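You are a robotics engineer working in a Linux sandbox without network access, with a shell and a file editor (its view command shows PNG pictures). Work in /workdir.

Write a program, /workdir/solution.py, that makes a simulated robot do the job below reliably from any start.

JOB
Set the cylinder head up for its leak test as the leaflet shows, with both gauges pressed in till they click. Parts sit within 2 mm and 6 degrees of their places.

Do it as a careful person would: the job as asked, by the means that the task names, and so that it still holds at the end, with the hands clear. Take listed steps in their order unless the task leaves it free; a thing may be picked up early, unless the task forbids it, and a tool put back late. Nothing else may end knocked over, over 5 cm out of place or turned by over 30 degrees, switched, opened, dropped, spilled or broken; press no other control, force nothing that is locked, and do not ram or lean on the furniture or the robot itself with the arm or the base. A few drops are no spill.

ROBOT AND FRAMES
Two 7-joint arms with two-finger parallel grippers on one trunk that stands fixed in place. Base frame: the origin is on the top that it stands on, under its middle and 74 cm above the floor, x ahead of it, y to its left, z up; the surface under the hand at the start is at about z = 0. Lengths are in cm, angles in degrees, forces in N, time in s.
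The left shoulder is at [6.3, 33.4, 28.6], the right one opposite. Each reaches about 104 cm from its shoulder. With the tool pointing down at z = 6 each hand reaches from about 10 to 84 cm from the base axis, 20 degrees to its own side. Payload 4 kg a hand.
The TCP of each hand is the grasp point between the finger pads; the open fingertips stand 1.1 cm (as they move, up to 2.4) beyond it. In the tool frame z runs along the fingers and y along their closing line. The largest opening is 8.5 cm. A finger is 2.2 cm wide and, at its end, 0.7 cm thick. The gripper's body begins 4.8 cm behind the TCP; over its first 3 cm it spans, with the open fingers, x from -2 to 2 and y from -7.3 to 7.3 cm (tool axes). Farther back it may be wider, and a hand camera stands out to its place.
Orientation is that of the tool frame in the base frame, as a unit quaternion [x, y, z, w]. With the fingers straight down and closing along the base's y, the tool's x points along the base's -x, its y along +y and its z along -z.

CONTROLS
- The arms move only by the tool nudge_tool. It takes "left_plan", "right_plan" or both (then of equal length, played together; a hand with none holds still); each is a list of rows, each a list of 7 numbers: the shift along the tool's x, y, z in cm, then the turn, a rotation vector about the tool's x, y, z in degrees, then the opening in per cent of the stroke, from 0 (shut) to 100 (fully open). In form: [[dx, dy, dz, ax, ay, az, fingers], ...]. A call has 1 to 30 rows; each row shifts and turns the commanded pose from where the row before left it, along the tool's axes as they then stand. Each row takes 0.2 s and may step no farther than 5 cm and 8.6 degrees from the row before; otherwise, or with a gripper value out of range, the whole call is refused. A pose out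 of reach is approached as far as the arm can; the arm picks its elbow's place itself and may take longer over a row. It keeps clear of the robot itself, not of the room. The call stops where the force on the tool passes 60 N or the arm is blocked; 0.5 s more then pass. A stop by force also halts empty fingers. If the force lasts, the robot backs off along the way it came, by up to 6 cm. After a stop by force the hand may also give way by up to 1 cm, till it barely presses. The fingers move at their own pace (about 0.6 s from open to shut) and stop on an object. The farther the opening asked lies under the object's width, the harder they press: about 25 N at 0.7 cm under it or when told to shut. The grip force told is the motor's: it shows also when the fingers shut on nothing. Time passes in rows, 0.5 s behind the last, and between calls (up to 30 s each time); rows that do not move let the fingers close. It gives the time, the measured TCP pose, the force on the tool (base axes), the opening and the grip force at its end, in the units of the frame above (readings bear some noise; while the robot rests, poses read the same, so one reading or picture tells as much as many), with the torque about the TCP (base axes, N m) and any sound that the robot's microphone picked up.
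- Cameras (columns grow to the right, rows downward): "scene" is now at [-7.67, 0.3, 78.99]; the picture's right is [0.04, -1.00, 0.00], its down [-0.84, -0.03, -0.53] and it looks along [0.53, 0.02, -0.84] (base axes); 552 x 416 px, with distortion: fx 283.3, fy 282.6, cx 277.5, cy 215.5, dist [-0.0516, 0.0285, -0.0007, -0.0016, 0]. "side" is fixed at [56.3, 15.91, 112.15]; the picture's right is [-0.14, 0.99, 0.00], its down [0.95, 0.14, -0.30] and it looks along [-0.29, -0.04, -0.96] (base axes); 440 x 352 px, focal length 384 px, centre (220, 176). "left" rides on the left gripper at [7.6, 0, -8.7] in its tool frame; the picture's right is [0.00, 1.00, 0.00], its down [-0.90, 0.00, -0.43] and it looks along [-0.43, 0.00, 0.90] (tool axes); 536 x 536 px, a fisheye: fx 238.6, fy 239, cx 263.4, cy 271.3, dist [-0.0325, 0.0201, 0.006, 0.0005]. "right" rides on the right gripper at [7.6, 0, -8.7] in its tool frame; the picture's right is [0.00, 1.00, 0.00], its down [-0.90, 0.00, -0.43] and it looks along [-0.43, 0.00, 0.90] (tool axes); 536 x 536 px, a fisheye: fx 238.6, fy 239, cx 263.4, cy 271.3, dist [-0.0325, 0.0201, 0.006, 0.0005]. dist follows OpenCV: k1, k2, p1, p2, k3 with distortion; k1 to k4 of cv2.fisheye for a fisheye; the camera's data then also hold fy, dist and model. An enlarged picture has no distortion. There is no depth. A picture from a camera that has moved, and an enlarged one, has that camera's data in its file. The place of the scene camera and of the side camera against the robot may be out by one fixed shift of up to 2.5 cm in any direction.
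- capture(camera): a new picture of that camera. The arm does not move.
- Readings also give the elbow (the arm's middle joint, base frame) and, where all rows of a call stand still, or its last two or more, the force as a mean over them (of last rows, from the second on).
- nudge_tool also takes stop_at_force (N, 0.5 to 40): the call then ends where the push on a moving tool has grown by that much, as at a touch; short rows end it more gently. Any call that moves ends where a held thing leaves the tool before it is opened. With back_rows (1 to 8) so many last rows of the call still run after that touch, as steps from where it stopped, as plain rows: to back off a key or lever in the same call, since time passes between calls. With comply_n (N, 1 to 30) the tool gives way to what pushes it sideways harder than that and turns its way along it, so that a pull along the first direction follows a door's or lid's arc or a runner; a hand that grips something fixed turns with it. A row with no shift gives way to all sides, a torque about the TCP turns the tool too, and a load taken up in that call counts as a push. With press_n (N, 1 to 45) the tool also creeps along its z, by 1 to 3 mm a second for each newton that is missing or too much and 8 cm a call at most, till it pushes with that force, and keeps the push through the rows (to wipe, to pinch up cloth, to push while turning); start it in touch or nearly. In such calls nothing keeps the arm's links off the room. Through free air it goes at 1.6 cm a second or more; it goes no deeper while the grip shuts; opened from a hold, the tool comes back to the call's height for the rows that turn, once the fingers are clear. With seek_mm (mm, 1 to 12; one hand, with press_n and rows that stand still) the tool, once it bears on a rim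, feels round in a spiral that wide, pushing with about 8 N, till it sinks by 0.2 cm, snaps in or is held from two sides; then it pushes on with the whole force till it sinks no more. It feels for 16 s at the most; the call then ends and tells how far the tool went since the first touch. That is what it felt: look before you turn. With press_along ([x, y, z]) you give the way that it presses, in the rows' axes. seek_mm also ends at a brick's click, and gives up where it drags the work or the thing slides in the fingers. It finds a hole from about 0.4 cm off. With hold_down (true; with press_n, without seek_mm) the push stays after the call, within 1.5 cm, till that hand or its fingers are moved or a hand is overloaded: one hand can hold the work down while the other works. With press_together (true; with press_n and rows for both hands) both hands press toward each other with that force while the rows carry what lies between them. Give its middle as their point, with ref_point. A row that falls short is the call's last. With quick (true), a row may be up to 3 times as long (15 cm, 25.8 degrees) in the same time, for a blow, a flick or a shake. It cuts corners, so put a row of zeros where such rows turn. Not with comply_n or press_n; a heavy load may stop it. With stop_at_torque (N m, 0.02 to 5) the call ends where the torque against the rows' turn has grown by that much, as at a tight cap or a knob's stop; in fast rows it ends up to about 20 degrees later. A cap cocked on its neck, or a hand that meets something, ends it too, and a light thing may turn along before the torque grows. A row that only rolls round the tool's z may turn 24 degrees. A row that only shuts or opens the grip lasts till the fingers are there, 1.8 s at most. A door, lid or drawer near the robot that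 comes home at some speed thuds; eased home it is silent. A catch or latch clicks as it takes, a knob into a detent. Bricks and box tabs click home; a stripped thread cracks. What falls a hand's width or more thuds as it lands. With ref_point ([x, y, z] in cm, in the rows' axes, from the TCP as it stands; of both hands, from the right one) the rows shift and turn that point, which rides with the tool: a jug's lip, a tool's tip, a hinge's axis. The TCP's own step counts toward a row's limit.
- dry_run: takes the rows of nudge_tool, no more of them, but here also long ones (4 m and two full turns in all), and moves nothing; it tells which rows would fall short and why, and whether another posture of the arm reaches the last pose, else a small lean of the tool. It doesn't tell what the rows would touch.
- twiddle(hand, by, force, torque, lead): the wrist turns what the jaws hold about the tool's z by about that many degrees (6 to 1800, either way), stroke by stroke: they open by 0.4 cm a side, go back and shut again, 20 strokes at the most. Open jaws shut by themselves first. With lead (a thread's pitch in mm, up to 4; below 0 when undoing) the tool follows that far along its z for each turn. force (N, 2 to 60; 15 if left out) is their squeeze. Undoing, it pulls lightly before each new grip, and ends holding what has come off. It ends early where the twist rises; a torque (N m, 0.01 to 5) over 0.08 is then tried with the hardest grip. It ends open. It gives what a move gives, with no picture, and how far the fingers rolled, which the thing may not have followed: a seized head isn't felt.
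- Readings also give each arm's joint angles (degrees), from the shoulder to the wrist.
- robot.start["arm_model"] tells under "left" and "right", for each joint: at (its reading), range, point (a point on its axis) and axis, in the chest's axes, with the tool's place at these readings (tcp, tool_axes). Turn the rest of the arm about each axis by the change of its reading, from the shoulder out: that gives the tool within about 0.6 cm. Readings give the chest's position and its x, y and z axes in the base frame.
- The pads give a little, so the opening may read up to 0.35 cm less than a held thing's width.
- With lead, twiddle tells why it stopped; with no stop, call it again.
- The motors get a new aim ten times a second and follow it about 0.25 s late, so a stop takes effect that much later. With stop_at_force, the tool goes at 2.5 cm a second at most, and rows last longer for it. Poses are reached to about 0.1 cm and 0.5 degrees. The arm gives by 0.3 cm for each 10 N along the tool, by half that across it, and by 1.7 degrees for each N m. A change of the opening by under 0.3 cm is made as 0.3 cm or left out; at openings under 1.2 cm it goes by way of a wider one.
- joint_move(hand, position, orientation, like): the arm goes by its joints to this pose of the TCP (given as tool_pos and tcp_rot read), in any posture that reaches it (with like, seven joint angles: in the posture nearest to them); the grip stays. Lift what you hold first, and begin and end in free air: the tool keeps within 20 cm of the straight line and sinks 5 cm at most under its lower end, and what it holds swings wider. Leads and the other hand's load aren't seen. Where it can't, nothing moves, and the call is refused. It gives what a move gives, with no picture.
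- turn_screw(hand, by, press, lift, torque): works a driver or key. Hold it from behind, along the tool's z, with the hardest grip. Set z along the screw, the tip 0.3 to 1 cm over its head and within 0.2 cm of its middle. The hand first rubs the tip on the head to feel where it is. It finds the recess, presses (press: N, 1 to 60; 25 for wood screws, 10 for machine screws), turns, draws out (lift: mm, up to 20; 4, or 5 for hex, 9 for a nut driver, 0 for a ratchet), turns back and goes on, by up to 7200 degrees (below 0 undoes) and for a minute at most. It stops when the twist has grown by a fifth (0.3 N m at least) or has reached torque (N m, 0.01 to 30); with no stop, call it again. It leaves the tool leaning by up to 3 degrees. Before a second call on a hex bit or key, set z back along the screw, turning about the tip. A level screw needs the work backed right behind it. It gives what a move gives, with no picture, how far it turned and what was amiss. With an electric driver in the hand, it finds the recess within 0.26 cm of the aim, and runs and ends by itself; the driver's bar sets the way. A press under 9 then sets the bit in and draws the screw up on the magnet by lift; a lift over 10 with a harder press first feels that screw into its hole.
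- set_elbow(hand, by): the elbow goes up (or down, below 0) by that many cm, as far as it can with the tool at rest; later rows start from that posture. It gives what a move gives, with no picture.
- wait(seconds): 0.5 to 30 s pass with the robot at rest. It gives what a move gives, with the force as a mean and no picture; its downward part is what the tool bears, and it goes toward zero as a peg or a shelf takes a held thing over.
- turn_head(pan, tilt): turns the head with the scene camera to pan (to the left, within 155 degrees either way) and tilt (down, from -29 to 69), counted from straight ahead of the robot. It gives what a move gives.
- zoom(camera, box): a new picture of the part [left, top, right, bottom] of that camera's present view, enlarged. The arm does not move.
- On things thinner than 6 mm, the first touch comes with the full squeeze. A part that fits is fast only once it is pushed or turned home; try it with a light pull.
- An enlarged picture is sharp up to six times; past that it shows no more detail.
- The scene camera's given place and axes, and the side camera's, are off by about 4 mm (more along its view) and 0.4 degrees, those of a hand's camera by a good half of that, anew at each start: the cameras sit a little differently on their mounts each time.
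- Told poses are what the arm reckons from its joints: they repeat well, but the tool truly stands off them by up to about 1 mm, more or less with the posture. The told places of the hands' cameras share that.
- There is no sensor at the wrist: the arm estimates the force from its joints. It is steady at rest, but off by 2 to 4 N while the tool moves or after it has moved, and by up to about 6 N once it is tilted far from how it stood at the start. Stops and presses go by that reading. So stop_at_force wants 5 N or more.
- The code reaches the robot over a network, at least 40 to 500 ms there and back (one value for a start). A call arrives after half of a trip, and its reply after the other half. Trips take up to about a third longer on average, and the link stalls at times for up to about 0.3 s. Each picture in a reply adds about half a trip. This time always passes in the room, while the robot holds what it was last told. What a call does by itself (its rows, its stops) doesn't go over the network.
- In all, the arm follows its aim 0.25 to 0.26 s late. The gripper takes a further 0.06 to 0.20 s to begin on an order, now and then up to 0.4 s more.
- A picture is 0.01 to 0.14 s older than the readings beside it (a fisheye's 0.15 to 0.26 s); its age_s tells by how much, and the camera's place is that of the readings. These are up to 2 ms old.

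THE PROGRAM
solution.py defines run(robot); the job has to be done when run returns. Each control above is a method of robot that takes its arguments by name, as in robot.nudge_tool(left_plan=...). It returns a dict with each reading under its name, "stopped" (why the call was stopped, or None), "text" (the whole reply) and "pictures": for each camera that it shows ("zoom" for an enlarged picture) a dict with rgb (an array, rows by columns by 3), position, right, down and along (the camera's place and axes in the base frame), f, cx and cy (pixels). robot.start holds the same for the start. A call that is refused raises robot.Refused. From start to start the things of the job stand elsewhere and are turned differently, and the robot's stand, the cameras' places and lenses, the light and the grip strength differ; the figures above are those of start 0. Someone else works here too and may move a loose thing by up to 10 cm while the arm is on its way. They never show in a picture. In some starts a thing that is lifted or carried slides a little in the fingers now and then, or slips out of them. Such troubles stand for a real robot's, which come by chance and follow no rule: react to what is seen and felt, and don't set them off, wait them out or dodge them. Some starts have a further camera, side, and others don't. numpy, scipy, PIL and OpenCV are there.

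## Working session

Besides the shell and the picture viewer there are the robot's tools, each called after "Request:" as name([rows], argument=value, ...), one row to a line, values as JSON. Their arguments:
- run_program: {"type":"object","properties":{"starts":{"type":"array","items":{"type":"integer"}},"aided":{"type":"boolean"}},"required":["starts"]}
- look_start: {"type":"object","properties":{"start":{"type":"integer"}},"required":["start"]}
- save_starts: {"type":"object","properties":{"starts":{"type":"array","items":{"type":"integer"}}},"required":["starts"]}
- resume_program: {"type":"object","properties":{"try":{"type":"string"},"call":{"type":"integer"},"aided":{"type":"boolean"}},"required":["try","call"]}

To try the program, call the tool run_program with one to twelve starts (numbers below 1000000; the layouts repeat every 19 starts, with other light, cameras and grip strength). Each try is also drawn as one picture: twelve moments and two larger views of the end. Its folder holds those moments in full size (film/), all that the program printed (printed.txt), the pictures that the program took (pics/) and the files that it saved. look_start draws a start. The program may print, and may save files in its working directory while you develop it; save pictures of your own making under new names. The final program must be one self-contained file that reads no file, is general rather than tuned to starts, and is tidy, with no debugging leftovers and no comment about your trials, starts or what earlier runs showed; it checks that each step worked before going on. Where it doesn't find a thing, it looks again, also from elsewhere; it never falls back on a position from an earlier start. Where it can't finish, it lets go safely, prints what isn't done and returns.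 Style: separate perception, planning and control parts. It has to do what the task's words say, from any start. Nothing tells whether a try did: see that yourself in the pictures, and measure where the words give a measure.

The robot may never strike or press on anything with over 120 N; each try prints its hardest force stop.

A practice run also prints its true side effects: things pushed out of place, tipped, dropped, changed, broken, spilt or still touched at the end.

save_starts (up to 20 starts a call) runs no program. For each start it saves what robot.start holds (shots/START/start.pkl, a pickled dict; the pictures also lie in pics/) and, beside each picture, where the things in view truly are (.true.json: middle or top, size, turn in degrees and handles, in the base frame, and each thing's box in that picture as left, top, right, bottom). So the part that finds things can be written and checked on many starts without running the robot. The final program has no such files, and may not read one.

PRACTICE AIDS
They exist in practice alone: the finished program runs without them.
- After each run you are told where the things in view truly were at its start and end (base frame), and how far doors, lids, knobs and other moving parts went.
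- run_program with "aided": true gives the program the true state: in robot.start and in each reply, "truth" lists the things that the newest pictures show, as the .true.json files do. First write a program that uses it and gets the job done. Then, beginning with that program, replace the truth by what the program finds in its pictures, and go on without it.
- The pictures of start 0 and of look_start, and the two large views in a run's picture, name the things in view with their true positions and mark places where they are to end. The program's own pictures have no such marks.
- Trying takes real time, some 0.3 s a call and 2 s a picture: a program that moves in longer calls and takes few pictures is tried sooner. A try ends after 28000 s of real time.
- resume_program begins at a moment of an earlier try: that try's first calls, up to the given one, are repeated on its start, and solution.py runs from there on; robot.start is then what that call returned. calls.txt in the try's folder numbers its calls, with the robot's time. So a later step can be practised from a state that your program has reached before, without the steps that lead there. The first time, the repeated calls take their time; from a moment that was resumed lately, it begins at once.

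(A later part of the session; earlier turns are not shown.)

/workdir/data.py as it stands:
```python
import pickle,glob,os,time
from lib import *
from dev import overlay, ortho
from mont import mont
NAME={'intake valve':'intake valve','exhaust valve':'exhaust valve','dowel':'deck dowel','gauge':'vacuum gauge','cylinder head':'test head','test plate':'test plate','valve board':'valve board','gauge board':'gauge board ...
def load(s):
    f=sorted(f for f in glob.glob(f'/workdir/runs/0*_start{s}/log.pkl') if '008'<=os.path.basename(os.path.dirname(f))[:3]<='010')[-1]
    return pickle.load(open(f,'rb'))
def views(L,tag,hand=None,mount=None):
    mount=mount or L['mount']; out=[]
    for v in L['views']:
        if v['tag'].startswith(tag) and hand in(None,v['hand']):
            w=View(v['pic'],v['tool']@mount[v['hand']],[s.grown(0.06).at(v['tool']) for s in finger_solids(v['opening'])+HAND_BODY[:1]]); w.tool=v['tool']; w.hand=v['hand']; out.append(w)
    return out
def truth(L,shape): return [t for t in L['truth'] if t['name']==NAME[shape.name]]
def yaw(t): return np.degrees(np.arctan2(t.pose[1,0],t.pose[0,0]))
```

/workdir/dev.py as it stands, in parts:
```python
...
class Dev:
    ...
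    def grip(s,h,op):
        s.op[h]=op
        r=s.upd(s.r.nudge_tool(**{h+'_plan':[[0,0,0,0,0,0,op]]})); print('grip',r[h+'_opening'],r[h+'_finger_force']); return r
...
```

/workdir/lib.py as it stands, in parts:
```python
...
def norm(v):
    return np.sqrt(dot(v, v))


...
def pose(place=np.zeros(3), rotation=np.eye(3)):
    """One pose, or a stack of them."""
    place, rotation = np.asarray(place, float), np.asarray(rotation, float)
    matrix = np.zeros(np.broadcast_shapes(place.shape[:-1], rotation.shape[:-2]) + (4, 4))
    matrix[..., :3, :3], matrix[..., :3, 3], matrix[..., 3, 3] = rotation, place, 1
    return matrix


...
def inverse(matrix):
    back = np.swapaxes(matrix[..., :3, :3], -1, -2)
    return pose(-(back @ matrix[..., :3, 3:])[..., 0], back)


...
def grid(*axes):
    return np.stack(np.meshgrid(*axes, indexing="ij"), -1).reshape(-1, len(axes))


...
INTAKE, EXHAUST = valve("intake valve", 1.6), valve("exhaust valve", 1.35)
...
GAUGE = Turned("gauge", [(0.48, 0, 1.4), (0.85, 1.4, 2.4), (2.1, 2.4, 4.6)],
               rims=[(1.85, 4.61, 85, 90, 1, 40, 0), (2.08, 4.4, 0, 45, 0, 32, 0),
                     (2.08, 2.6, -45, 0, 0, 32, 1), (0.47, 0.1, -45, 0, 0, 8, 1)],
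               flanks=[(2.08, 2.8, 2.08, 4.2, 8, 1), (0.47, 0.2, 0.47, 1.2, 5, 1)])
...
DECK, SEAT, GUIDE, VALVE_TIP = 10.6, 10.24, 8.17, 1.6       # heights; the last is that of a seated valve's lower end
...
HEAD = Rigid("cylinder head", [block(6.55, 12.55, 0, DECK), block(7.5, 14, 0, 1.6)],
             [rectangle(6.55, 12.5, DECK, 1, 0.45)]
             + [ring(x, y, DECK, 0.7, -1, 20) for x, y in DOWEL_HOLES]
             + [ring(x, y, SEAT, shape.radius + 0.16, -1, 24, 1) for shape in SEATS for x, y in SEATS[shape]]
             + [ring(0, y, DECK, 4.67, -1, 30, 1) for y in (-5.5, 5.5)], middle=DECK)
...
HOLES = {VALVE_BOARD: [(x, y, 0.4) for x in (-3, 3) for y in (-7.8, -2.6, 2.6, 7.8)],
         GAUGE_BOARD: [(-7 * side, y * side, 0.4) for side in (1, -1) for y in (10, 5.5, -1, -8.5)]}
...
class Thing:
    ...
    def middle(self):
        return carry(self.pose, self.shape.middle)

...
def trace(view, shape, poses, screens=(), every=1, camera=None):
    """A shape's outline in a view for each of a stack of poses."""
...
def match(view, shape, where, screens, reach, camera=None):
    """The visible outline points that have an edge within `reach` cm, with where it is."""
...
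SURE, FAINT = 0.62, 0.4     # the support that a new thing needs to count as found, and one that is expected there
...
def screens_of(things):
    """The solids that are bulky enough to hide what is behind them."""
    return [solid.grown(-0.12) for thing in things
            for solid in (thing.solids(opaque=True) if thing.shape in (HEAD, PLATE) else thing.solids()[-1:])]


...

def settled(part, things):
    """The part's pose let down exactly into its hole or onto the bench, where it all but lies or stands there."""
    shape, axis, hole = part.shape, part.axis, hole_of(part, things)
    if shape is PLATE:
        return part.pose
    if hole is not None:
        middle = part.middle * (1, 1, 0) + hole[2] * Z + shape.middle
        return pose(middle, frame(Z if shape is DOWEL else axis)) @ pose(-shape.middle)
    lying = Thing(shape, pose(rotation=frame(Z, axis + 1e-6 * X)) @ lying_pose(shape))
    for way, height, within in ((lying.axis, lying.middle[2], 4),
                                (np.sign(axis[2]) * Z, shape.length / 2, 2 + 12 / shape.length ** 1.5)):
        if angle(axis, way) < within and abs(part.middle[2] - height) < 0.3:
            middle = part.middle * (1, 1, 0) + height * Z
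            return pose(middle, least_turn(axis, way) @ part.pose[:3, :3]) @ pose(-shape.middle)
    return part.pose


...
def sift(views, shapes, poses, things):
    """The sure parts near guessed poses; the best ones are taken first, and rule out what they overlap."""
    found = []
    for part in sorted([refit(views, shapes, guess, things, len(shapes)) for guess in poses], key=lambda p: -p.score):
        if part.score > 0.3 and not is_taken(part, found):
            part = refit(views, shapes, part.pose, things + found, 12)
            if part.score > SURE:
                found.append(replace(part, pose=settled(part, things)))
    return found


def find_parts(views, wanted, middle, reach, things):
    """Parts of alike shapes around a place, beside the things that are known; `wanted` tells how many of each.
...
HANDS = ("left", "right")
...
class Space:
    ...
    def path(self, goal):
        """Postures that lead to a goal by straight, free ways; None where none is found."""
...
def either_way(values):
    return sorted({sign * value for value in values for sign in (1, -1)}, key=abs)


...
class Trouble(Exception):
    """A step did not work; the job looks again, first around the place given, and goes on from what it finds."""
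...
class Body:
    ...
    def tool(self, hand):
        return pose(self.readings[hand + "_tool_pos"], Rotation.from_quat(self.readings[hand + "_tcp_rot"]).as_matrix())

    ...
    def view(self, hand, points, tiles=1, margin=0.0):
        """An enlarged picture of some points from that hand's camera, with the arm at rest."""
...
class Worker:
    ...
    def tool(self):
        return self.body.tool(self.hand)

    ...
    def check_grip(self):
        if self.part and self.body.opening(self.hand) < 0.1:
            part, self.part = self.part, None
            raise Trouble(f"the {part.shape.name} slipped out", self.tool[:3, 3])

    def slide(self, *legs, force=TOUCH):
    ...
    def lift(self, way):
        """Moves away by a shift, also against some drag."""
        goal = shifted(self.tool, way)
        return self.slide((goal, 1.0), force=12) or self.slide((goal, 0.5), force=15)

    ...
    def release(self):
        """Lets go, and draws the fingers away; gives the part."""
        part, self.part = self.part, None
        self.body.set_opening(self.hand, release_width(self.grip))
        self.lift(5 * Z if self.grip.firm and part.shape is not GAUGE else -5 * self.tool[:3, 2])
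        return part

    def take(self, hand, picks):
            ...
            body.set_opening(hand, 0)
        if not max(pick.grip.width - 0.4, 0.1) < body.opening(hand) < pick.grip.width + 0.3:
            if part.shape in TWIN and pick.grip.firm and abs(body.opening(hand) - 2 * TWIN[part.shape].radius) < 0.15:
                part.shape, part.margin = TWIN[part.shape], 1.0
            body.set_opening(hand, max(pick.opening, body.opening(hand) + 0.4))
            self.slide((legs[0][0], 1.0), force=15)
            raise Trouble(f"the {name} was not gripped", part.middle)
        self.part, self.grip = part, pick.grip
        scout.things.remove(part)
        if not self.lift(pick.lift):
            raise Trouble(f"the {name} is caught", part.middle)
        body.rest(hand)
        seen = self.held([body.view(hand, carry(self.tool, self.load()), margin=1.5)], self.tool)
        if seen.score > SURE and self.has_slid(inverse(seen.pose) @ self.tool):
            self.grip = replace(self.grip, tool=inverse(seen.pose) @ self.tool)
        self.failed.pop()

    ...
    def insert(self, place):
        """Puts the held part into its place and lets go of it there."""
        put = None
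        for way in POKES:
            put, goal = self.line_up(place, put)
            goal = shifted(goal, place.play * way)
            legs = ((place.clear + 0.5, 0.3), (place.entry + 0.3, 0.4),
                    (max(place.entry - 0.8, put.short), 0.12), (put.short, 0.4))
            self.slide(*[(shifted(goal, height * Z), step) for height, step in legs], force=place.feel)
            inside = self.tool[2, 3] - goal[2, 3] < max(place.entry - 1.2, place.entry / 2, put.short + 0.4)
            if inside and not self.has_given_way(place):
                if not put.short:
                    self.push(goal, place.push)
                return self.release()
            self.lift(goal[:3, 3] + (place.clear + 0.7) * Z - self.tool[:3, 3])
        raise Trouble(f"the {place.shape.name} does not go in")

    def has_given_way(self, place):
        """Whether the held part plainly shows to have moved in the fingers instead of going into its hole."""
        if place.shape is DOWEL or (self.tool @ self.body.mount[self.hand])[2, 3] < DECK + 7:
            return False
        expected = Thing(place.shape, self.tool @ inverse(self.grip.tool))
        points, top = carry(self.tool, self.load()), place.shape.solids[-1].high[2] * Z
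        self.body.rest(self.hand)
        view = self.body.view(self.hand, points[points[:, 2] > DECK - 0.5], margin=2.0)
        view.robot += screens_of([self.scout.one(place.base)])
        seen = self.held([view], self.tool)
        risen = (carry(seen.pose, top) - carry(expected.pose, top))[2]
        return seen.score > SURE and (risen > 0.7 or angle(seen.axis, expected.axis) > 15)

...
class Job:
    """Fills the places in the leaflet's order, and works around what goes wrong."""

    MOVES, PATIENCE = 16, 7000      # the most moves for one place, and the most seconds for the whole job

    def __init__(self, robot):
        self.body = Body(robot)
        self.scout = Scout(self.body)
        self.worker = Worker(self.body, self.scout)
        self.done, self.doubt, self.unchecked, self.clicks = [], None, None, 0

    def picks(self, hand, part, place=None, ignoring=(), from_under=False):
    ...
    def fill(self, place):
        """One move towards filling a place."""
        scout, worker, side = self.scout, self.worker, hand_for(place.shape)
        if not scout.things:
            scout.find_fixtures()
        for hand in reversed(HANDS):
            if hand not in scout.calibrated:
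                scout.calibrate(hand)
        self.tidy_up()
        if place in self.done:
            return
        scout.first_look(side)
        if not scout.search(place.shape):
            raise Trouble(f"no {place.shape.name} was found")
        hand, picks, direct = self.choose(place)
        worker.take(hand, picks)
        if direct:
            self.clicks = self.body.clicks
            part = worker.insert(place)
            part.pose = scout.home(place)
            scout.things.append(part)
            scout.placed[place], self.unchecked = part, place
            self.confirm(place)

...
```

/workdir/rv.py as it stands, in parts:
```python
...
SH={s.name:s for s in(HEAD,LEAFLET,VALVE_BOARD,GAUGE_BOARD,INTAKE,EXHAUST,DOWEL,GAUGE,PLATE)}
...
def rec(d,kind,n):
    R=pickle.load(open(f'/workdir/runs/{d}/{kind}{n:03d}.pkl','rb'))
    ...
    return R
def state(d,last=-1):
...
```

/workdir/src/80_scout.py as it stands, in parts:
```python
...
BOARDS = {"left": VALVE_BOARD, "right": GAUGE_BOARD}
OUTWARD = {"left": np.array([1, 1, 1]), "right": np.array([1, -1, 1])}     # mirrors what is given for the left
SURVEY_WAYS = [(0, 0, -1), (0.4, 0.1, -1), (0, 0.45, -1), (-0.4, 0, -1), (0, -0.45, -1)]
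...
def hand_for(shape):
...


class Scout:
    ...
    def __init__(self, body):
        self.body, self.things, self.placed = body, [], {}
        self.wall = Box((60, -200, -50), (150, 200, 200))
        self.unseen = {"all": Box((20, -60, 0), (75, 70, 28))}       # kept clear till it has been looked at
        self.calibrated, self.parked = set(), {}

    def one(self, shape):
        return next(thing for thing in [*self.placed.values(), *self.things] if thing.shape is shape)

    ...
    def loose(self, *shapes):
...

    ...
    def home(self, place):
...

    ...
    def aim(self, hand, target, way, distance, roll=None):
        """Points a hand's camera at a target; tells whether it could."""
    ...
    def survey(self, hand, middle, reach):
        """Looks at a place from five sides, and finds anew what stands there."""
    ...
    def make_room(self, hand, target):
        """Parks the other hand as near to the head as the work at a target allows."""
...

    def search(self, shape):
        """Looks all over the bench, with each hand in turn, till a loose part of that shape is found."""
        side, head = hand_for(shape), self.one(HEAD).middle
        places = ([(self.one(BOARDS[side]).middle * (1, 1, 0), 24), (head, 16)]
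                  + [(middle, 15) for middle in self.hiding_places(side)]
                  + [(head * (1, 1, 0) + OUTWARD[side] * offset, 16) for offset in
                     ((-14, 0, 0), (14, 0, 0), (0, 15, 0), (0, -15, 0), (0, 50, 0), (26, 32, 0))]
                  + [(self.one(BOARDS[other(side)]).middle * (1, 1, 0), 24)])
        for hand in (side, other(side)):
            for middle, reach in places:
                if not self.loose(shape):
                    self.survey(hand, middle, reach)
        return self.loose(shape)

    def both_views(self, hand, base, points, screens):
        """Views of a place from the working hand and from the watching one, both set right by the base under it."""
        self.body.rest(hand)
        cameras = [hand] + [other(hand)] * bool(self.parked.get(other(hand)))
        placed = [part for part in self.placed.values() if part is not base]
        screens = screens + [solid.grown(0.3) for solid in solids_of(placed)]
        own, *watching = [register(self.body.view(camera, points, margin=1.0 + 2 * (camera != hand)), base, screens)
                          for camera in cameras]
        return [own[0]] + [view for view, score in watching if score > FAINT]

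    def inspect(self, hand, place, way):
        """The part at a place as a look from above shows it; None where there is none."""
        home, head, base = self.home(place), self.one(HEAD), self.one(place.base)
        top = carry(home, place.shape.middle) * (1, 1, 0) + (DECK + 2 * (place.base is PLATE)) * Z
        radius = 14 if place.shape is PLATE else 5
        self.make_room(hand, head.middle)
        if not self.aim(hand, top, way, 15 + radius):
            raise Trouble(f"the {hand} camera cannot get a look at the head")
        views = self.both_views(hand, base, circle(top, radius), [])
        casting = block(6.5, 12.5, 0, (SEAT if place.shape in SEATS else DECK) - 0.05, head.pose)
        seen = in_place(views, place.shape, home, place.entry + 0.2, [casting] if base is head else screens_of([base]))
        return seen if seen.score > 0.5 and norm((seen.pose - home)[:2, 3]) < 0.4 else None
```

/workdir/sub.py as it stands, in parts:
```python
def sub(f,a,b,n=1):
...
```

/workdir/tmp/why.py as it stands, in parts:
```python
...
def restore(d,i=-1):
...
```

```bash
cd /workdir; export OMP_NUM_THREADS=1; cat > tmp/t46.py <<'E'
from rv import *
import collections,sys
out=[]
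for d in sorted(glob.glob('runs/01[789]_*')+glob.glob('runs/02[013]_*')):
    d=d[5:]; fs=sorted(glob.glob(f'runs/{d}/f[0-9]*.pkl')); cs=sorted(glob.glob(f'runs/{d}/c[0-9]*.pkl'))
    if len(cs)<2 or not fs: continue
    St=state(d,1); R=rec(d,'f',int(fs[0][-7:-4])); 
    for p in St['things']:
        if isinstance(p.shape,Turned) and norm((p.middle-R['middle'])[:2])<24 and p.middle[2]<5.5:
            scr=screens_of([t for t in St['things'] if t is not p])
            n=0
            for v in R['views']:
                *_,g,vis=trace(v,p.shape,p.pose[None],v.robot+scr); n=n+np.array([(vis[0]&(g==k)).sum() for k in p.shape.groups])
            out.append((n[1],d,p.shape.name,p.middle.round(1),n))
for o in sorted(out,key=lambda o:o[0])[:14]: print(*o)
E
python3 -c "exec(open('tmp/t46.py').read())"
```

```text
0 018_start5 exhaust valve [15.5 23.2  2.2] [13  0 63]
7 017_start0 exhaust valve [40.1 12.   1.8] [ 4  7 76]
75 023_start335 intake valve [13.6 31.7  1. ] [120  75 140]
80 023_start213 dowel [ 22.1 -28.4   1.7] [200  80]
85 020_start12 intake valve [13.7 31.8  1. ] [120  85 140]
85 021_start12 intake valve [13.7 31.8  1. ] [120  85 140]
87 019_start12 intake valve [13.7 31.8  1. ] [120  87 140]
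120 021_start190 dowel [ 35.  -11.6   1.3] [244 120]
120 023_start222 dowel [ 43.4 -30.4   1.3] [243 120]
120 023_start240 dowel [ 22.1 -11.6   1.3] [242 120]
122 023_start213 gauge [ 22.3 -35.    2.7] [360 122]
122 023_start240 gauge [ 20.1 -29.7   2.7] [360 122]
151 021_start190 gauge [ 29.3 -29.4   2.7] [360 151]
151 023_start213 gauge [ 22.5 -42.5   2.7] [360 151]
```

```bash
cd /workdir; export OMP_NUM_THREADS=1; python3 - <<'E'
from sub import sub
s=open('src/80_scout.py').read()
a=s.index('    def search(self, shape):'); b=s.index('    def both_views')
s=s[:a]+'''    def search_plan(self, shape):
        """Surveys that cover the bench with each hand, outwards from where a part of that shape may have been lost."""
        starts = np.array(self.lost.get(shape) or [self.one(BOARDS[hand_for(shape)]).middle])
        offsets = [-DECK * Z * 0, *grid((-14, 14), range(-48, 49, 24), [-DECK]),
                   *grid((-28, 0, 28), either_way((14, 36, 58)), [-DECK])]
        places = [(self.one(HEAD).middle + offset, 16) for offset in offsets]
        places += [(self.one(board).middle * (1, 1, 0), 24) for board in HOLES]
        plan = [(hand, middle, reach) for middle, reach in places for hand in HANDS]
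        return sorted(plan, key=lambda step: norm((starts - step[1])[:, :2]).min()
                      + 25 * ((step[1] * OUTWARD[step[0]])[1] <= 0))

    def search(self, shape):
        """Goes on over the bench till a loose part of that shape is found."""
        self.unsearched = self.unsearched or self.search_plan(shape)
        while self.unsearched and not self.loose(shape):
            self.survey(*self.unsearched.pop(0))
        return self.loose(shape)

'''.replace('-DECK * Z * 0','0 * Z')+s[b:]
open('src/80_scout.py','w').write(s)
sub('80','''        self.calibrated, self.parked = set(), {}
''','''        self.calibrated, self.parked = set(), {}
        self.lost, self.unsearched = {}, []             # where parts slipped out, and what is left of a search
''')
sub('85','''            part, self.part = self.part, None
            raise Trouble(f"the {part.shape.name} slipped out", self.tool[:3, 3])''','''            part, self.part = self.part, None
            self.scout.lost.setdefault(part.shape, []).append(self.tool[:3, 3])
            raise Trouble(f"the {part.shape.name} slipped out", self.tool[:3, 3])''')
sub('85','''        scout.things.remove(part)
        if not self.lift(pick.lift):''','''        scout.things.remove(part)
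        scout.unsearched = []
        if not self.lift(pick.lift):''')
sub('40','''def settled(part, things):''','''def is_shown(views, part, things):
    """Whether the views show more of a part than a thin stem, which any straight edge would match."""
    outlines = [trace(view, part.shape, part.pose[None], view.robot + screens_of(things)) for view in views]
    return sum(np.sum(visible & (norm(points[..., :2]) > 0.4)) for points, *_, visible in outlines) >= 40


def settled(part, things):''')
sub('40','''            if part.score > SURE:
                found.append''','''            if part.score > SURE and is_shown(views, part, things):
                found.append''')
sub('80','''return seen if seen.score > 0.5 and norm''','''return seen if seen.score > FAINT and norm''')
sub('85','''            self.clicks = self.body.clicks
            part = worker.insert(place)
            part.pose = scout.home(place)
''','''            part, self.clicks = worker.part, self.body.clicks
            try:
                worker.insert(place)
            except Trouble as trouble:
                if worker.part or not worker.is_over(place):
                    raise
                print(f"Setback: {trouble} just over its place")
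            part.pose = scout.home(place)
''')
sub('85','''    def has_given_way(self, place):''','''    def is_over(self, place):
        """Whether a part that left the fingers now would fall into its place."""
        return norm((self.tool @ inverse(self.grip.tool) - self.scout.home(place))[:2, 3]) < 1.0

    def has_given_way(self, place):''')
sub('85','''"""Lets go, and draws the fingers away; gives the part."""''','''"""Lets go, and draws the fingers away."""''')
sub('85','''        self.lift(5 * Z if self.grip.firm and part.shape is not GAUGE else -5 * self.tool[:3, 2])
        return part
''','''        self.lift(5 * Z if self.grip.firm and part.shape is not GAUGE else -5 * self.tool[:3, 2])
''')
sub('85','''                return self.release()
''','''                self.release()
                return
''')
sub('85','16, 7000 ','16, 12000')
E
./build.sh; python3 - <<'E'
import sys; sys.path.insert(0,'tmp')
from why import *
job=restore('023_start319'); sc=job.scout; sc.lost[INTAKE]=[np.array([35,-1,25.])]
for h,m,r in sc.search_plan(INTAKE):
    sc.make_room(h,m); n=sum(sc.aim(h,m,w,14+0.9*r) for w in SURVEY_WAYS); print(h[0],m.round(),r,n,end='; ')
from rv import rec
R=rec('023_start319','f',74); print(find_parts(R['views'],{SH[k]:n for k,n in R['wanted'].items()},R['middle'],R['reach'],R['things']))
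E
```

```text
l [32.  5. 11.] 16 5; r [32. -9. -0.] 16 5; l [46.  5. -0.] 16 5; l [18.  5. -0.] 16 5; l [32. 19. -0.] 16 5; r [ 46. -19.  -0.] 16 5; r [ 18. -19.  -0.] 16 5; r [ 32. -27.   0.] 24 5; r [60. -9. -0.] 16 5; r [ 32. -31.  -0.] 16 5; r [32.  5. 11.] 16 5; r [ 4. -9. -0.] 16 5; l [46. 29. -0.] 16 5; l [60. 19. -0.] 16 5; l [32. -9. -0.] 16 5; l [18. 29. -0.] 16 5; l [34. 34.  0.] 24 5; l [ 4. 19. -0.] 16 5; r [46.  5. -0.] 16 5; r [ 60. -31.  -0.] 16 5; l [32. 41. -0.] 16 5; r [18.  5. -0.] 16 5; r [  4. -31.  -0.] 16 5; r [ 46. -43.  -0.] 16 5; r [ 18. -43.  -0.] 16 5; r [32. 19. -0.] 16 5; l [ 46. -19.  -0.] 16 5; l [60. 41. -0.] 16 5; l [ 18. -19.  -0.] 16 5; l [ 32. -27.   0.] 24 4; l [60. -9. -0.] 16 5; l [ 4. 41. -0.] 16 5; r [ 32. -53.  -0.] 16 5; l [ 32. -31.  -0.] 16 5; l [46. 53. -0.] 16 5; l [18. 53. -0.] 16 5; l [ 4. -9. -0.] 16 5; r [46. 29. -0.] 16 5; r [60. 19. -0.] 16 5; r [ 60. -53.  -0.] 16 5; r [18. 29. -0.] 16 5; r [34. 34.  0.] 24 4; r [  4. -53.  -0.] 16 5; r [ 4. 19. -0.] 16 5; l [32. 63. -0.] 16 5; l [ 60. -31.  -0.] 16 5; r [32. 41. -0.] 16 4; l [  4. -31.  -0.] 16 3; l [ 46. -43.  -0.] 16 4; l [60. 63. -0.] 16 5; l [ 18. -43.  -0.] 16 3; l [ 4. 63. -0.] 16 5; r [60. 41. -0.] 16 3; r [ 4. 41. -0.] 16 2; l [ 32. -53.  -0.] 16 4; r [46. 53. -0.] 16 3; r [18. 53. -0.] 16 3; l [ 60. -53.  -0.] 16 3; l [  4. -53.  -0.] 16 2; r [32. 63. -0.] 16 3; r [60. 63. -0.] 16 2; r [ 4. 63. -0.] 16 0; []
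```

```bash
cd /workdir && ls && ./build.sh && wc -l lib.py && awk 'length>120' lib.py | wc -l && cat mkdev.sh && cat build.sh && ls runs | tail -20
```

```text
__pycache__
build.sh
data.py
dev.py
devhook.py
kin0.py
lib.py
memlog.sh
mkdev.sh
mont.py
pics
runs
rv.py
shots
showlog.py
solution.py
src
start0
sub.py
summ.py
tmp
tr.sh
2204 lib.py
0
#!/bin/bash
# solution.py = library + logging hooks (+ an optional experiment file)
cd /workdir; ./build.sh
{ cat lib.py; cat <<'X'

_run=run
def run(robot):
    import sys; sys.path.insert(0,'/workdir'); import devhook; devhook.install(globals(),robot)
    try: return globals().get('experiment',_run)(robot)
    except devhook.Stop: print('DEV STOP')
X
[ -n "$1" ] && cat $1; } > solution.py
#!/bin/bash
cd /workdir; cat src/[0-8]*.py > lib.py; python3 -c "import lib"
020_start17
020_start18
021_start1
021_start12
021_start190
021_start213
021_start307
021_start6
022_start399
022_start402
022_start403
022_start406
022_start410
022_start414
023_start213
023_start222
023_start240
023_start307
023_start319
023_start335
```

```bash
cd /workdir && sed -n 1,520p lib.py
```

```text
"""Sets the cylinder head up for its leak test.

The leaflet's order is kept: four intake valves, four exhaust valves, two
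dowels, the test plate, two gauges.  Each part is found in the hand cameras'
pictures by fitting its outline, gripped, measured again in the hand against
its place, put in with a guarded move and checked in a last picture.

Lengths are in cm, angles in degrees, forces in N.  A pose is a 4 x 4 matrix.
The file has four parts: geometry and models, perception, planning, control.
"""
import copy
import functools
from dataclasses import dataclass, field, replace

import cv2
import numpy as np
from scipy.spatial.transform import Rotation


# =============================================================================
# Geometry
# =============================================================================

X, Y, Z = np.eye(3)


def dot(a, b):
    return np.einsum("...i,...i->...", a, b)


def norm(v):
    return np.sqrt(dot(v, v))


def largest(v):
    return functools.reduce(np.maximum, np.moveaxis(v, -1, 0))


def unit(v):
    v = np.asarray(v, float)
    return v / (norm(v)[..., None] + 1e-12)


def angle(a, b):
    return np.degrees(np.arccos(np.clip(dot(unit(a), unit(b)), -1, 1)))


def turn(axis, degrees):
    """Rotation matrices about a unit axis, for one angle or many."""
    return Rotation.from_rotvec(np.radians(degrees)[..., None] * np.asarray(axis, float)).as_matrix()


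def rotvec(rotation):
    return Rotation.from_matrix(rotation).as_rotvec(degrees=True)


def pose(place=np.zeros(3), rotation=np.eye(3)):
    """One pose, or a stack of them."""
    place, rotation = np.asarray(place, float), np.asarray(rotation, float)
    matrix = np.zeros(np.broadcast_shapes(place.shape[:-1], rotation.shape[:-2]) + (4, 4))
    matrix[..., :3, :3], matrix[..., :3, 3], matrix[..., 3, 3] = rotation, place, 1
    return matrix


def small_pose(six):
    """The pose for a shift and a rotation vector."""
    return pose(six[..., :3], Rotation.from_rotvec(six[..., 3:], degrees=True).as_matrix())


def inverse(matrix):
    back = np.swapaxes(matrix[..., :3, :3], -1, -2)
    return pose(-(back @ matrix[..., :3, 3:])[..., 0], back)


def carry(matrix, points):
    """Points moved by a pose; a stack of poses gives a stack of point sets."""
    shift = matrix[:3, 3] if matrix.ndim == 2 else matrix[..., None, :3, 3]
    return np.asarray(points, float) @ np.swapaxes(matrix[..., :3, :3], -1, -2).copy() + shift


def shifted(matrix, shift):
    return pose(matrix[..., :3, 3] + shift, matrix[..., :3, :3])


def frame(z, towards_x=(0.8, 0.6, 0.01)):
    """A rotation whose z is given and whose x lies as near to towards_x as it can."""
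    z = unit(z)
    y = unit(np.cross(z, towards_x))
    return np.stack([np.cross(y, z), y, z], -1)


def least_turn(start, end):
    """The smallest rotation that takes one direction to another."""
    return turn(unit(np.cross(start, end)), angle(start, end))


def between(a, b, share):
    turned = Rotation.from_rotvec(share * rotvec(a[:3, :3].T @ b[:3, :3]), degrees=True)
    return pose(a[:3, 3] + share * (b[:3, 3] - a[:3, 3]), a[:3, :3] @ turned.as_matrix())


def gap(a, b):
    """How far two poses are apart, as a length and an angle."""
    return norm(a[:3, 3] - b[:3, 3]), norm(rotvec(a[:3, :3].T @ b[:3, :3]))


def spread(low, high, step):
    return np.linspace(low, high, max(2, int(np.ceil(abs(high - low) / step)) + 1))


def grid(*axes):
    return np.stack(np.meshgrid(*axes, indexing="ij"), -1).reshape(-1, len(axes))


def circle(middle, radius):
    return middle + radius * turn(Z, np.arange(0, 360, 30)) @ X


def slab(start, way, low, high):
    """Where a line enters and leaves the space between two bounds."""
    way = np.where(np.abs(way) < 1e-9, 1e-9, way)
    a, b = (low - start) / way, (high - start) / way
    return np.minimum(a, b), np.maximum(a, b)


@dataclass
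class Box:
    """A box between two corners that are given in the frame of a pose."""
    low: tuple
    high: tuple
    where: np.ndarray = field(default_factory=pose)

    def at(self, where):
        return type(self)(self.low, self.high, where @ self.where)

    def grown(self, by):
        return type(self)(np.subtract(self.low, by), np.add(self.high, by), self.where)

    def bounds(self):
        """The middle and half sides of an upright box around it."""
        half = np.abs(self.where[:3, :3]) @ np.subtract(self.high, self.low) / 2
        return carry(self.where, np.add(self.low, self.high) / 2), half

    def edges(self):
        """The ends of its twelve edges, in its own frame."""
        corners = grid(*zip(self.low, self.high))
        return [(corners[i], corners[i + step]) for step in (1, 2, 4) for i in range(8) if not i & step]

    def excess(self, local):
        return np.maximum(self.low - local, local - self.high)

    def passage(self, start, way):
        enter, leave = slab(start, way, self.low, self.high)
        return largest(enter), -largest(-leave)

    def distance(self, points):
        over = self.excess(carry(inverse(self.where), points))
        return norm(np.maximum(over, 0)) + np.minimum(largest(over), 0)

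    def hides(self, points, eye):
        """Whether the line of sight from the eye to each point passes through it."""
        back = inverse(self.where)
        start = carry(back, eye)
        enter, leave = self.passage(start, carry(back, points) - start)
        return (enter < leave) & (enter < 1) & (leave > 0)

    def skin(self, step):
        """Points on its surface."""
        points = grid(*[spread(a, b, step) for a, b in zip(self.low, self.high)])
        outer = (np.isclose(points, self.low) | np.isclose(points, self.high)).any(1)
        return carry(self.where, points[outer])


class Cylinder(Box):
    """The cylinder along z that fills a box centred on that axis."""

    def excess(self, local):
        z = local[..., 2]
        return np.stack([norm(local[..., :2]) - self.high[0], np.maximum(self.low[2] - z, z - self.high[2])], -1)

    def passage(self, start, way):
        place, run = start[..., :2], way[..., :2]
        square = dot(run, run) + 1e-12
        middle = -dot(place, run) / square
        half = np.sqrt(np.maximum(middle ** 2 - (dot(place, place) - self.high[0] ** 2) / square, 0))
        enter, leave = slab(start[..., 2], way[..., 2], self.low[2], self.high[2])
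        return np.maximum(enter, middle - half), np.minimum(leave, middle + half)

    def skin(self, step):
        radius = self.high[0]
        a, z = grid(spread(0, 2 * np.pi, min(step / radius, 1.6))[1:], spread(self.low[2], self.high[2], step)).T
        return carry(self.where, np.stack([radius * np.cos(a), radius * np.sin(a), z], -1))


def cylinder(radius, low, high, where=pose()):
    return Cylinder((-radius, -radius, low), (radius, radius, high), where)


def block(half_x, half_y, low, high, where=pose()):
    return Box((-half_x, -half_y, low), (half_x, half_y, high), where)


def clearance(points, solids, enough=5.0):
    """Each point's distance from the nearest solid, counted up to `enough`."""
    flat = points.reshape(-1, 3)
    nearest, columns = np.full(len(flat), float(enough)), flat.T.copy()
    for solid in solids:
        middle, half = solid.bounds()
        near = np.flatnonzero(np.abs(columns[2] - middle[2]) < half[2] + enough)
        for i in (1, 0):
            near = near[np.abs(columns[i, near] - middle[i]) < half[i] + enough]
        if len(near):
            nearest[near] = np.minimum(nearest[near], solid.distance(flat[near]))
    return nearest.reshape(points.shape[:-1])


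def hidden(points, eye, solids):
    result = np.zeros(points.shape[:-1], bool)
    for solid in solids:
        result |= solid.hides(points, eye)
    return result


# =============================================================================
# Models: the shapes of the job's things and of the robot's hand
# =============================================================================
# A shape has solids, for collisions and for what it hides, and an outline:
# points on its edges, each with a tangent, a polarity (1: brighter to the left
# of the tangent as seen from above, -1: darker, 0: either) and a group.  A shape
# counts as seen only where each of its groups is.

def ring(x, y, z, radius, polarity, count, group=0):
    a = np.linspace(0, 2 * np.pi, count, endpoint=False)
    c, s, one = np.cos(a), np.sin(a), np.ones(count)
    return np.stack([x + radius * c, y + radius * s, z * one, -s, c, 0 * one, polarity * one, group * one], 1)


def line(a, b, polarity, count, group=0):
    points = np.linspace(a, b, count + 2)[1:-1]
    return np.hstack([points, np.tile([*unit(np.subtract(b, a)), polarity, group], (count, 1))])


def polygon(corners, polarity, step, groups):
    sides = zip(corners, np.roll(corners, -1, 0), groups)
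    return np.vstack([line(a, b, polarity, int(norm(np.subtract(b, a)) / step), group) for a, b, group in sides])


def rectangle(half_x, half_y, z, polarity, step, groups=(0, 0, 0, 0)):
    return polygon([(half_x * i, half_y * j, z) for i, j in ((1, -1), (1, 1), (-1, 1), (-1, -1))],
                   polarity, step, groups)


class Rigid:
    """A shape whose edges are the same from wherever it is seen."""

    def __init__(self, name, solids, edges, covers=(), middle=0.0):
        self.name, self.solids, self.covers, self.middle = name, solids, covers, middle * Z
        self.edges = np.vstack(edges)
        self.groups = np.unique(self.edges[:, 7])

    def outline(self, eyes, every=1):
        """Points, tangents, polarity, group and visibility as seen from each eye (N x 1 x 3)."""
        edges = self.edges[::every]
        points = np.broadcast_to(edges[:, :3], (len(eyes), len(edges), 3))
        return points, edges[:, 3:6], edges[:, 6], edges[:, 7], ~hidden(points, eyes, self.covers)


class Turned:
    """A shape turned about its z, which rises from the end that goes in first.

    rims: (radius, z, slopes of the two faces that meet there, polarity, count, group);
    a slope is the angle of the face's normal above the level.
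    flanks: (radius, z, radius, z, count, group), cones whose sides show against the background.
    """

    def __init__(self, name, sections, rims, flanks):
        self.name, self.sections = name, sections
        self.solids = [cylinder(*section) for section in sections]
        self.radius, _, self.length = sections[-1]
        self.covers = [self.solids[-1].grown(-0.14)]
        self.middle = self.length / 2 * Z
        self.rims = np.array([(r, z, low, high, polarity, group, a) for r, z, low, high, polarity, count, group in rims
                              for a in np.linspace(0, 2 * np.pi, count, endpoint=False)])
        self.flanks = np.array([(r, z, (r0 - r1) / (z1 - z0), group, side) for r0, z0, r1, z1, count, group in flanks
                                for side in (1, -1) for r, z in np.linspace((r0, z0), (r1, z1), count)])
        self.groups = np.union1d(self.rims[:, 5], self.flanks[:, 3])

    def outline(self, eyes, every=1):
        away, height, bearing = norm(eyes[..., :2]), eyes[..., 2], np.arctan2(eyes[..., 1], eyes[..., 0])

        r, z, low, high, polarity, rim_group, a = self.rims[::every].T
        c, s, one = np.cos(a + bearing), np.sin(a + bearing), np.ones_like(away)
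        rim_points, rim_tangents = np.stack([r * c, r * s, z * one], -1), np.stack([-s, c, 0 * c], -1)
        facing = [np.cos(slope) * (away * np.cos(a) - r) + np.sin(slope) * (height - z) > 0
                  for slope in np.radians([low, high])]

        r, z, taper, flank_group, side = self.flanks[::every].T
        cosine = (r - taper * (height - z)) / (away + 1e-9)
        a = bearing + side * np.arccos(np.clip(cosine, -1, 1))
        c, s = np.cos(a), np.sin(a)
        flank_points = np.stack([r * c, r * s, z * one], -1)
        flank_tangents = np.stack([-taper * c, -taper * s, np.ones_like(c)], -1)

        points = np.concatenate([rim_points, flank_points], 1)
        visible = np.concatenate([facing[0] | facing[1], np.abs(cosine) < 0.9], 1)
        return (points, np.concatenate([rim_tangents, flank_tangents], 1), np.r_[polarity, 0 * r],
                np.r_[rim_group, flank_group], visible & ~hidden(points, eyes, self.covers))


def valve(name, radius):
    return Turned(name, [(0.28, 0, 8.8), (0.7, 7.8, 8.8), (radius, 8.4, 8.8)],
                  rims=[(radius, 8.79, 0, 90, 0, 40, 1), (radius, 8.5, -90, 0, 0, 24, 1),
                        (0.25, 0.02, -90, -5, 0, 12, 2)],
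                  flanks=[(0.265, 0.5, 0.265, 3.4, 12, 2), (0.265, 3.7, 0.265, 6.8, 12, 0)])


INTAKE, EXHAUST = valve("intake valve", 1.6), valve("exhaust valve", 1.35)

TWIN = {INTAKE: EXHAUST, EXHAUST: INTAKE}

DOWEL = Turned("dowel", [(0.58, 0, 2.6)],
               rims=[(0.45, 2.6, 45, 90, 0, 20, 0), (0.58, 2.47, 0, 45, 0, 20, 0),
                     (0.45, 0.0, -90, -45, 0, 20, 0), (0.58, 0.13, -45, 0, 0, 20, 0)],
               flanks=[(0.58, 0.3, 0.58, 2.3, 12, 1)])

GAUGE = Turned("gauge", [(0.48, 0, 1.4), (0.85, 1.4, 2.4), (2.1, 2.4, 4.6)],
               rims=[(1.85, 4.61, 85, 90, 1, 40, 0), (2.08, 4.4, 0, 45, 0, 32, 0),
                     (2.08, 2.6, -45, 0, 0, 32, 1), (0.47, 0.1, -45, 0, 0, 8, 1)],
               flanks=[(2.08, 2.8, 2.08, 4.2, 8, 1), (0.47, 0.2, 0.47, 1.2, 5, 1)])

# The head's frame lies on the table under its middle, x towards the intake side.
DECK, SEAT, GUIDE, VALVE_TIP = 10.6, 10.24, 8.17, 1.6       # heights; the last is that of a seated valve's lower end
SEATS = {shape: [(x, y) for y in (-7.55, -3.45, 3.45, 7.55)] for shape, x in ((INTAKE, 2.05), (EXHAUST, -2.05))}
DOWEL_HOLES = [(4.0, -11.4), (-4.0, 11.4)]
HEAD = Rigid("cylinder head", [block(6.55, 12.55, 0, DECK), block(7.5, 14, 0, 1.6)],
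             [rectangle(6.55, 12.5, DECK, 1, 0.45)]
             + [ring(x, y, DECK, 0.7, -1, 20) for x, y in DOWEL_HOLES]
             + [ring(x, y, SEAT, shape.radius + 0.16, -1, 24, 1) for shape in SEATS for x, y in SEATS[shape]]
             + [ring(0, y, DECK, 4.67, -1, 30, 1) for y in (-5.5, 5.5)], middle=DECK)

# What shows of a valve guide in an empty seat, in the frame of the valve that belongs there.
EMPTY_SEAT = Rigid("empty seat", [], [ring(0, 0, GUIDE - VALVE_TIP, radius, 0, 24) for radius in (0.7, 0.45)],
                   middle=GUIDE - VALVE_TIP)

# The plate's frame lies in its underside, y along its length.
BOSSES, BOSS_TOP = [(0, -6.2), (0, 6.2)], 2.6
CLEAR_SHEET, HANDLE = block(5.6, 12.6, 0, 1.0), block(2.5, 1.0, 1.0, 4.5)
PLATE = Rigid("test plate",
              [CLEAR_SHEET] + [cylinder(1.05, 1, BOSS_TOP, pose((x, y, 0))) for x, y in BOSSES] + [HANDLE],
              [rectangle(5.6, 12.6, 1.0, 0, 1.0), rectangle(2.47, 0.97, 4.4, 0, 0.5, [1] * 4)]
              + [ring(x, y, BOSS_TOP, r, sign, 30, 2) for x, y in BOSSES for r, sign in ((1.05, 1), (0.635, -1))]
              + [ring(0, y, 0.08, r, sign, 30, 3) for y in (-5.5, 5.5) for r, sign in ((5.12, -1), (4.76, 1))]
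              + [ring(x, y, 1.0, 0.645, 0, 12) for x, y in DOWEL_HOLES],
              covers=[HANDLE.grown(-0.15)], middle=1.0)

VALVE_BOARD = Rigid("valve board", [block(6, 10.5, 0, 3.4)], [rectangle(6, 10.5, 3.4, 0, 0.6, range(4))], middle=3.4)
GAUGE_BOARD = Rigid("gauge board", [block(10.5, 13.5, 0, 1.4)], [rectangle(10.5, 13.5, 1.4, 0, 0.8, range(4))],
                    middle=1.4)
HOLES = {VALVE_BOARD: [(x, y, 0.4) for x in (-3, 3) for y in (-7.8, -2.6, 2.6, 7.8)],
         GAUGE_BOARD: [(-7 * side, y * side, 0.4) for side in (1, -1) for y in (10, 5.5, -1, -8.5)]}

# The leaflet leans back like an easel and faces -x.
LEAFLET = Rigid("leaflet", [block(9.7, 21, 0, 0.5), Box((0, -21, 0), (9, 21, 30.5), pose((-9.6, 0, 0), turn(Y, 29.2)))],
                [polygon([(-9.5, 21, 0.1), (-9.5, -21, 0.1), (5.3, -21, 26.5), (5.3, 21, 26.5)], 0, 1.0, (0, 1, 0, 2))])


def lying_pose(shape):
    """The pose of a turned shape that lies along x, with its middle over the origin."""
    rise = (shape.radius - 0.265) / 8.5 if shape in SEATS else 0.0
    height = 0.265 + rise * shape.length / 2 if shape in SEATS else shape.radius
    return pose(height * Z, frame((np.sqrt(1 - rise ** 2), 0, rise), Z)) @ pose(-shape.middle)


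@dataclass(eq=False)
class Thing:
    shape: object
    pose: np.ndarray
    score: float = 0.0          # how well the pictures bear it out
    margin: float = 1.0         # how much likelier its shape is than the one that looks like it

    @property
    def middle(self):
        return carry(self.pose, self.shape.middle)

    @property
    def axis(self):
        return self.pose[:3, 2]

    def solids(self, opaque=False):
        """Its solids, or only those that cannot be seen through."""
        return [solid.at(self.pose) for solid in self.shape.solids if not opaque or solid is not CLEAR_SHEET]


def solids_of(things):
    return [solid for thing in things for solid in thing.solids()]


# The hand, in the tool's frame.
STROKE, PAD_LENGTH, PAD_HALF = 8.5, 3.75, 1.1


def fingertip(opening):
    """How far the fingertips stand beyond the TCP; they swing on links as they open."""
    return np.sqrt(5.71 ** 2 - (opening / 2 - 0.49) ** 2) - 3.28


def finger_solids(opening):
    inner, tip = opening / 2, fingertip(opening)
    knuckle = np.array([0, inner + 2.7, tip - 4.4])
    link = np.array([0, 5.8 + 0.13 * opening, tip - 8.8 - 0.15 * opening]) - knuckle
    finger = [Box((-PAD_HALF, inner, tip - PAD_LENGTH), (PAD_HALF, inner + 0.7, tip)),
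              Box((-0.75, inner + 0.7, tip - PAD_LENGTH), (0.75, inner + 1.25, tip - 0.6)),
              Box((-1.5, inner, tip - 5.5), (1.5, inner + 2.9, tip - PAD_LENGTH + 0.15)),
              block(1.4, 0.8, -0.6, norm(link) + 0.6, pose(knuckle, frame(link, X)))]
    return finger + [solid.at(pose(rotation=turn(Z, 180))) for solid in finger]


PALM = block(2.0, 3.2, -7, -4.4)
HAND_BODY = [PALM, block(2.0, 4.4, -10.3, -6.5), cylinder(3.9, -17, -10.2),
             Box((-6, -1.6, -12.5), (-3.2, 1.6, -8.5)), Box((6, -1.6, -12.1), (10.1, 1.6, -8.4)),
             Box((3.5, -4.8, -17.4), (8.3, 4.8, -14.3))]


# =============================================================================
# Perception: pictures, and fitting outlines to them
# =============================================================================

def camera_pose(picture):
    u, _, v = np.linalg.svd(np.stack([picture["right"], picture["down"], picture["along"]], 1))
    return pose(picture["position"], u @ v)


def zoom_boxes(lens, camera, points, tiles):
    """Boxes in a fisheye picture whose enlargements together just show these points."""
    local = carry(inverse(camera), points)
    flat = np.clip(local[:, :2] / np.maximum(local[:, 2:], 0.5), (-1.0, -1.3), (1.0, 0.9))
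    middle, half = (flat.min(0) + flat.max(0)) / 2, max(np.ptp(flat, axis=0).max() / 2 / tiles, 0.19)
    for tile in grid(np.arange(tiles), np.arange(tiles)):
        window = middle + half * (1.85 * (tile - (tiles - 1) / 2) + grid([-1, 0, 1], [-1, 0, 1]).reshape(3, 3, 2))
        radius = norm(window)[..., None] + 1e-9
        pixels = window / radius * np.arctan(radius) * lens["f"] + (lens["cx"], lens["cy"])
        box = [pixels[0, :, 0].max(), pixels[:, 0, 1].max(), pixels[2, :, 0].min(), pixels[:, 2, 1].min()]
        yield [int(value) for value in np.clip(np.round(box), 0, lens["rgb"].shape[0])]


def stitch(pictures):
    """One picture out of overlapping enlargements that were taken from the same place."""
    if len(pictures) == 1:
        return pictures[0]
    f = np.mean([p["f"] for p in pictures])
    lows = np.array([-np.array([p["cx"], p["cy"]]) / p["f"] for p in pictures])
    highs = lows + [np.array(p["rgb"].shape[1::-1]) / p["f"] for p in pictures]
    centre = -f * np.sort(lows, 0)[int(len(pictures) ** 0.5) - 1]
    size = (f * np.sort(highs, 0)[-int(len(pictures) ** 0.5)] + centre).astype(int)
    total = 0
    for p, low in zip(pictures, lows):
        weight = np.outer(*[np.bartlett(n) + 1e-3 for n in p["rgb"].shape[:2]])[..., None]
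        warp = np.c_[f / p["f"] * np.eye(2), f * low + centre + (f / p["f"] - 1) / 2]
        total = total + cv2.warpAffine(np.dstack([p["rgb"] * weight, weight]), warp, tuple(size.tolist()),
                                       borderMode=cv2.BORDER_REPLICATE)
    return dict(pictures[0], rgb=np.round(total[..., :3] / total[..., 3:]).astype(np.uint8),
                f=f, cx=centre[0], cy=centre[1])


def sample(image, pixels):
    """The image's values at pixels (N x M x 2), zero outside it."""
    pixels = np.clip(pixels, -9, 9999).astype(np.float32)
    return np.concatenate([cv2.remap(image, pixels[i:i + 30000], None, cv2.INTER_LINEAR)
                           for i in range(0, len(pixels), 30000)])


class View:
    """An enlarged picture, with its camera's pose, the solids of the robot in it and the colour of bare metal."""

    def __init__(self, picture, camera, robot=(), metal=200.0):
        self.picture, self.camera, self.metal, self.f = picture, camera, metal, picture["f"]
        self.centre = np.array([picture["cx"], picture["cy"]]) - 0.5
        self.rgb = cv2.GaussianBlur(picture["rgb"].astype(np.float32), (0, 0), 0.7)
        self.robot = [solid for solid in robot if self.may_show(solid)]
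        self.attention, self.maps = 1.0, {}

    def but(self, **changes):
        view = copy.copy(self)
        vars(view).update(changes, maps={})
        return view

    def may_show(self, solid):
        middle, half = solid.bounds()
        local, size = carry(inverse(self.camera), middle), np.array(self.rgb.shape[1::-1])
        spans = np.degrees(np.arctan(norm(size) / 2 / self.f) + np.arcsin(min(norm(half) / norm(local), 1)))
        return angle(local, np.r_[size / 2 - self.centre, self.f]) < 1.2 * spans or norm(local) < norm(half)

    def moved(self, move):
        """The same picture as taken from a slightly different pose of the hand."""
        return self.but(camera=move @ self.camera, robot=[solid.at(move) for solid in self.robot])

    def reddened(self):
        """The same view with red as white and all else dark."""
        red, green = self.rgb[..., :1], self.rgb[..., 1:2]
        grey = 128 + 120 * np.tanh(10 * (red - green) / (red + green + 20))
        return self.but(rgb=cv2.GaussianBlur(np.repeat(grey, 3, 2), (0, 0), 0.7))

    def without(self, things):
        """The same view, with the grain blind to the edges that these things explain."""
        attention = np.ones(self.rgb.shape[:2], np.uint8)
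        for thing in things:
            for solid in thing.solids():
                if thing.shape is LEAFLET or isinstance(solid, Cylinder):
                    patches = [solid.grown(0.1).skin(1.0)]
                else:
                    patches = [carry(solid.where, np.linspace(a, b, 9)) for a, b in solid.edges()]
                for patch in patches:
                    patch = patch[carry(inverse(self.camera), patch)[:, 2] > 3]
                    if len(patch):
                        hull = cv2.convexHull(self.project(patch).round().astype(np.int32))
                        cv2.fillConvexPoly(attention, hull, 0)
                        cv2.polylines(attention, [hull], True, 0, 25 if thing.shape is LEAFLET else 7)
        return self.but(attention=attention[..., None])

    def pixels(self, local):
```

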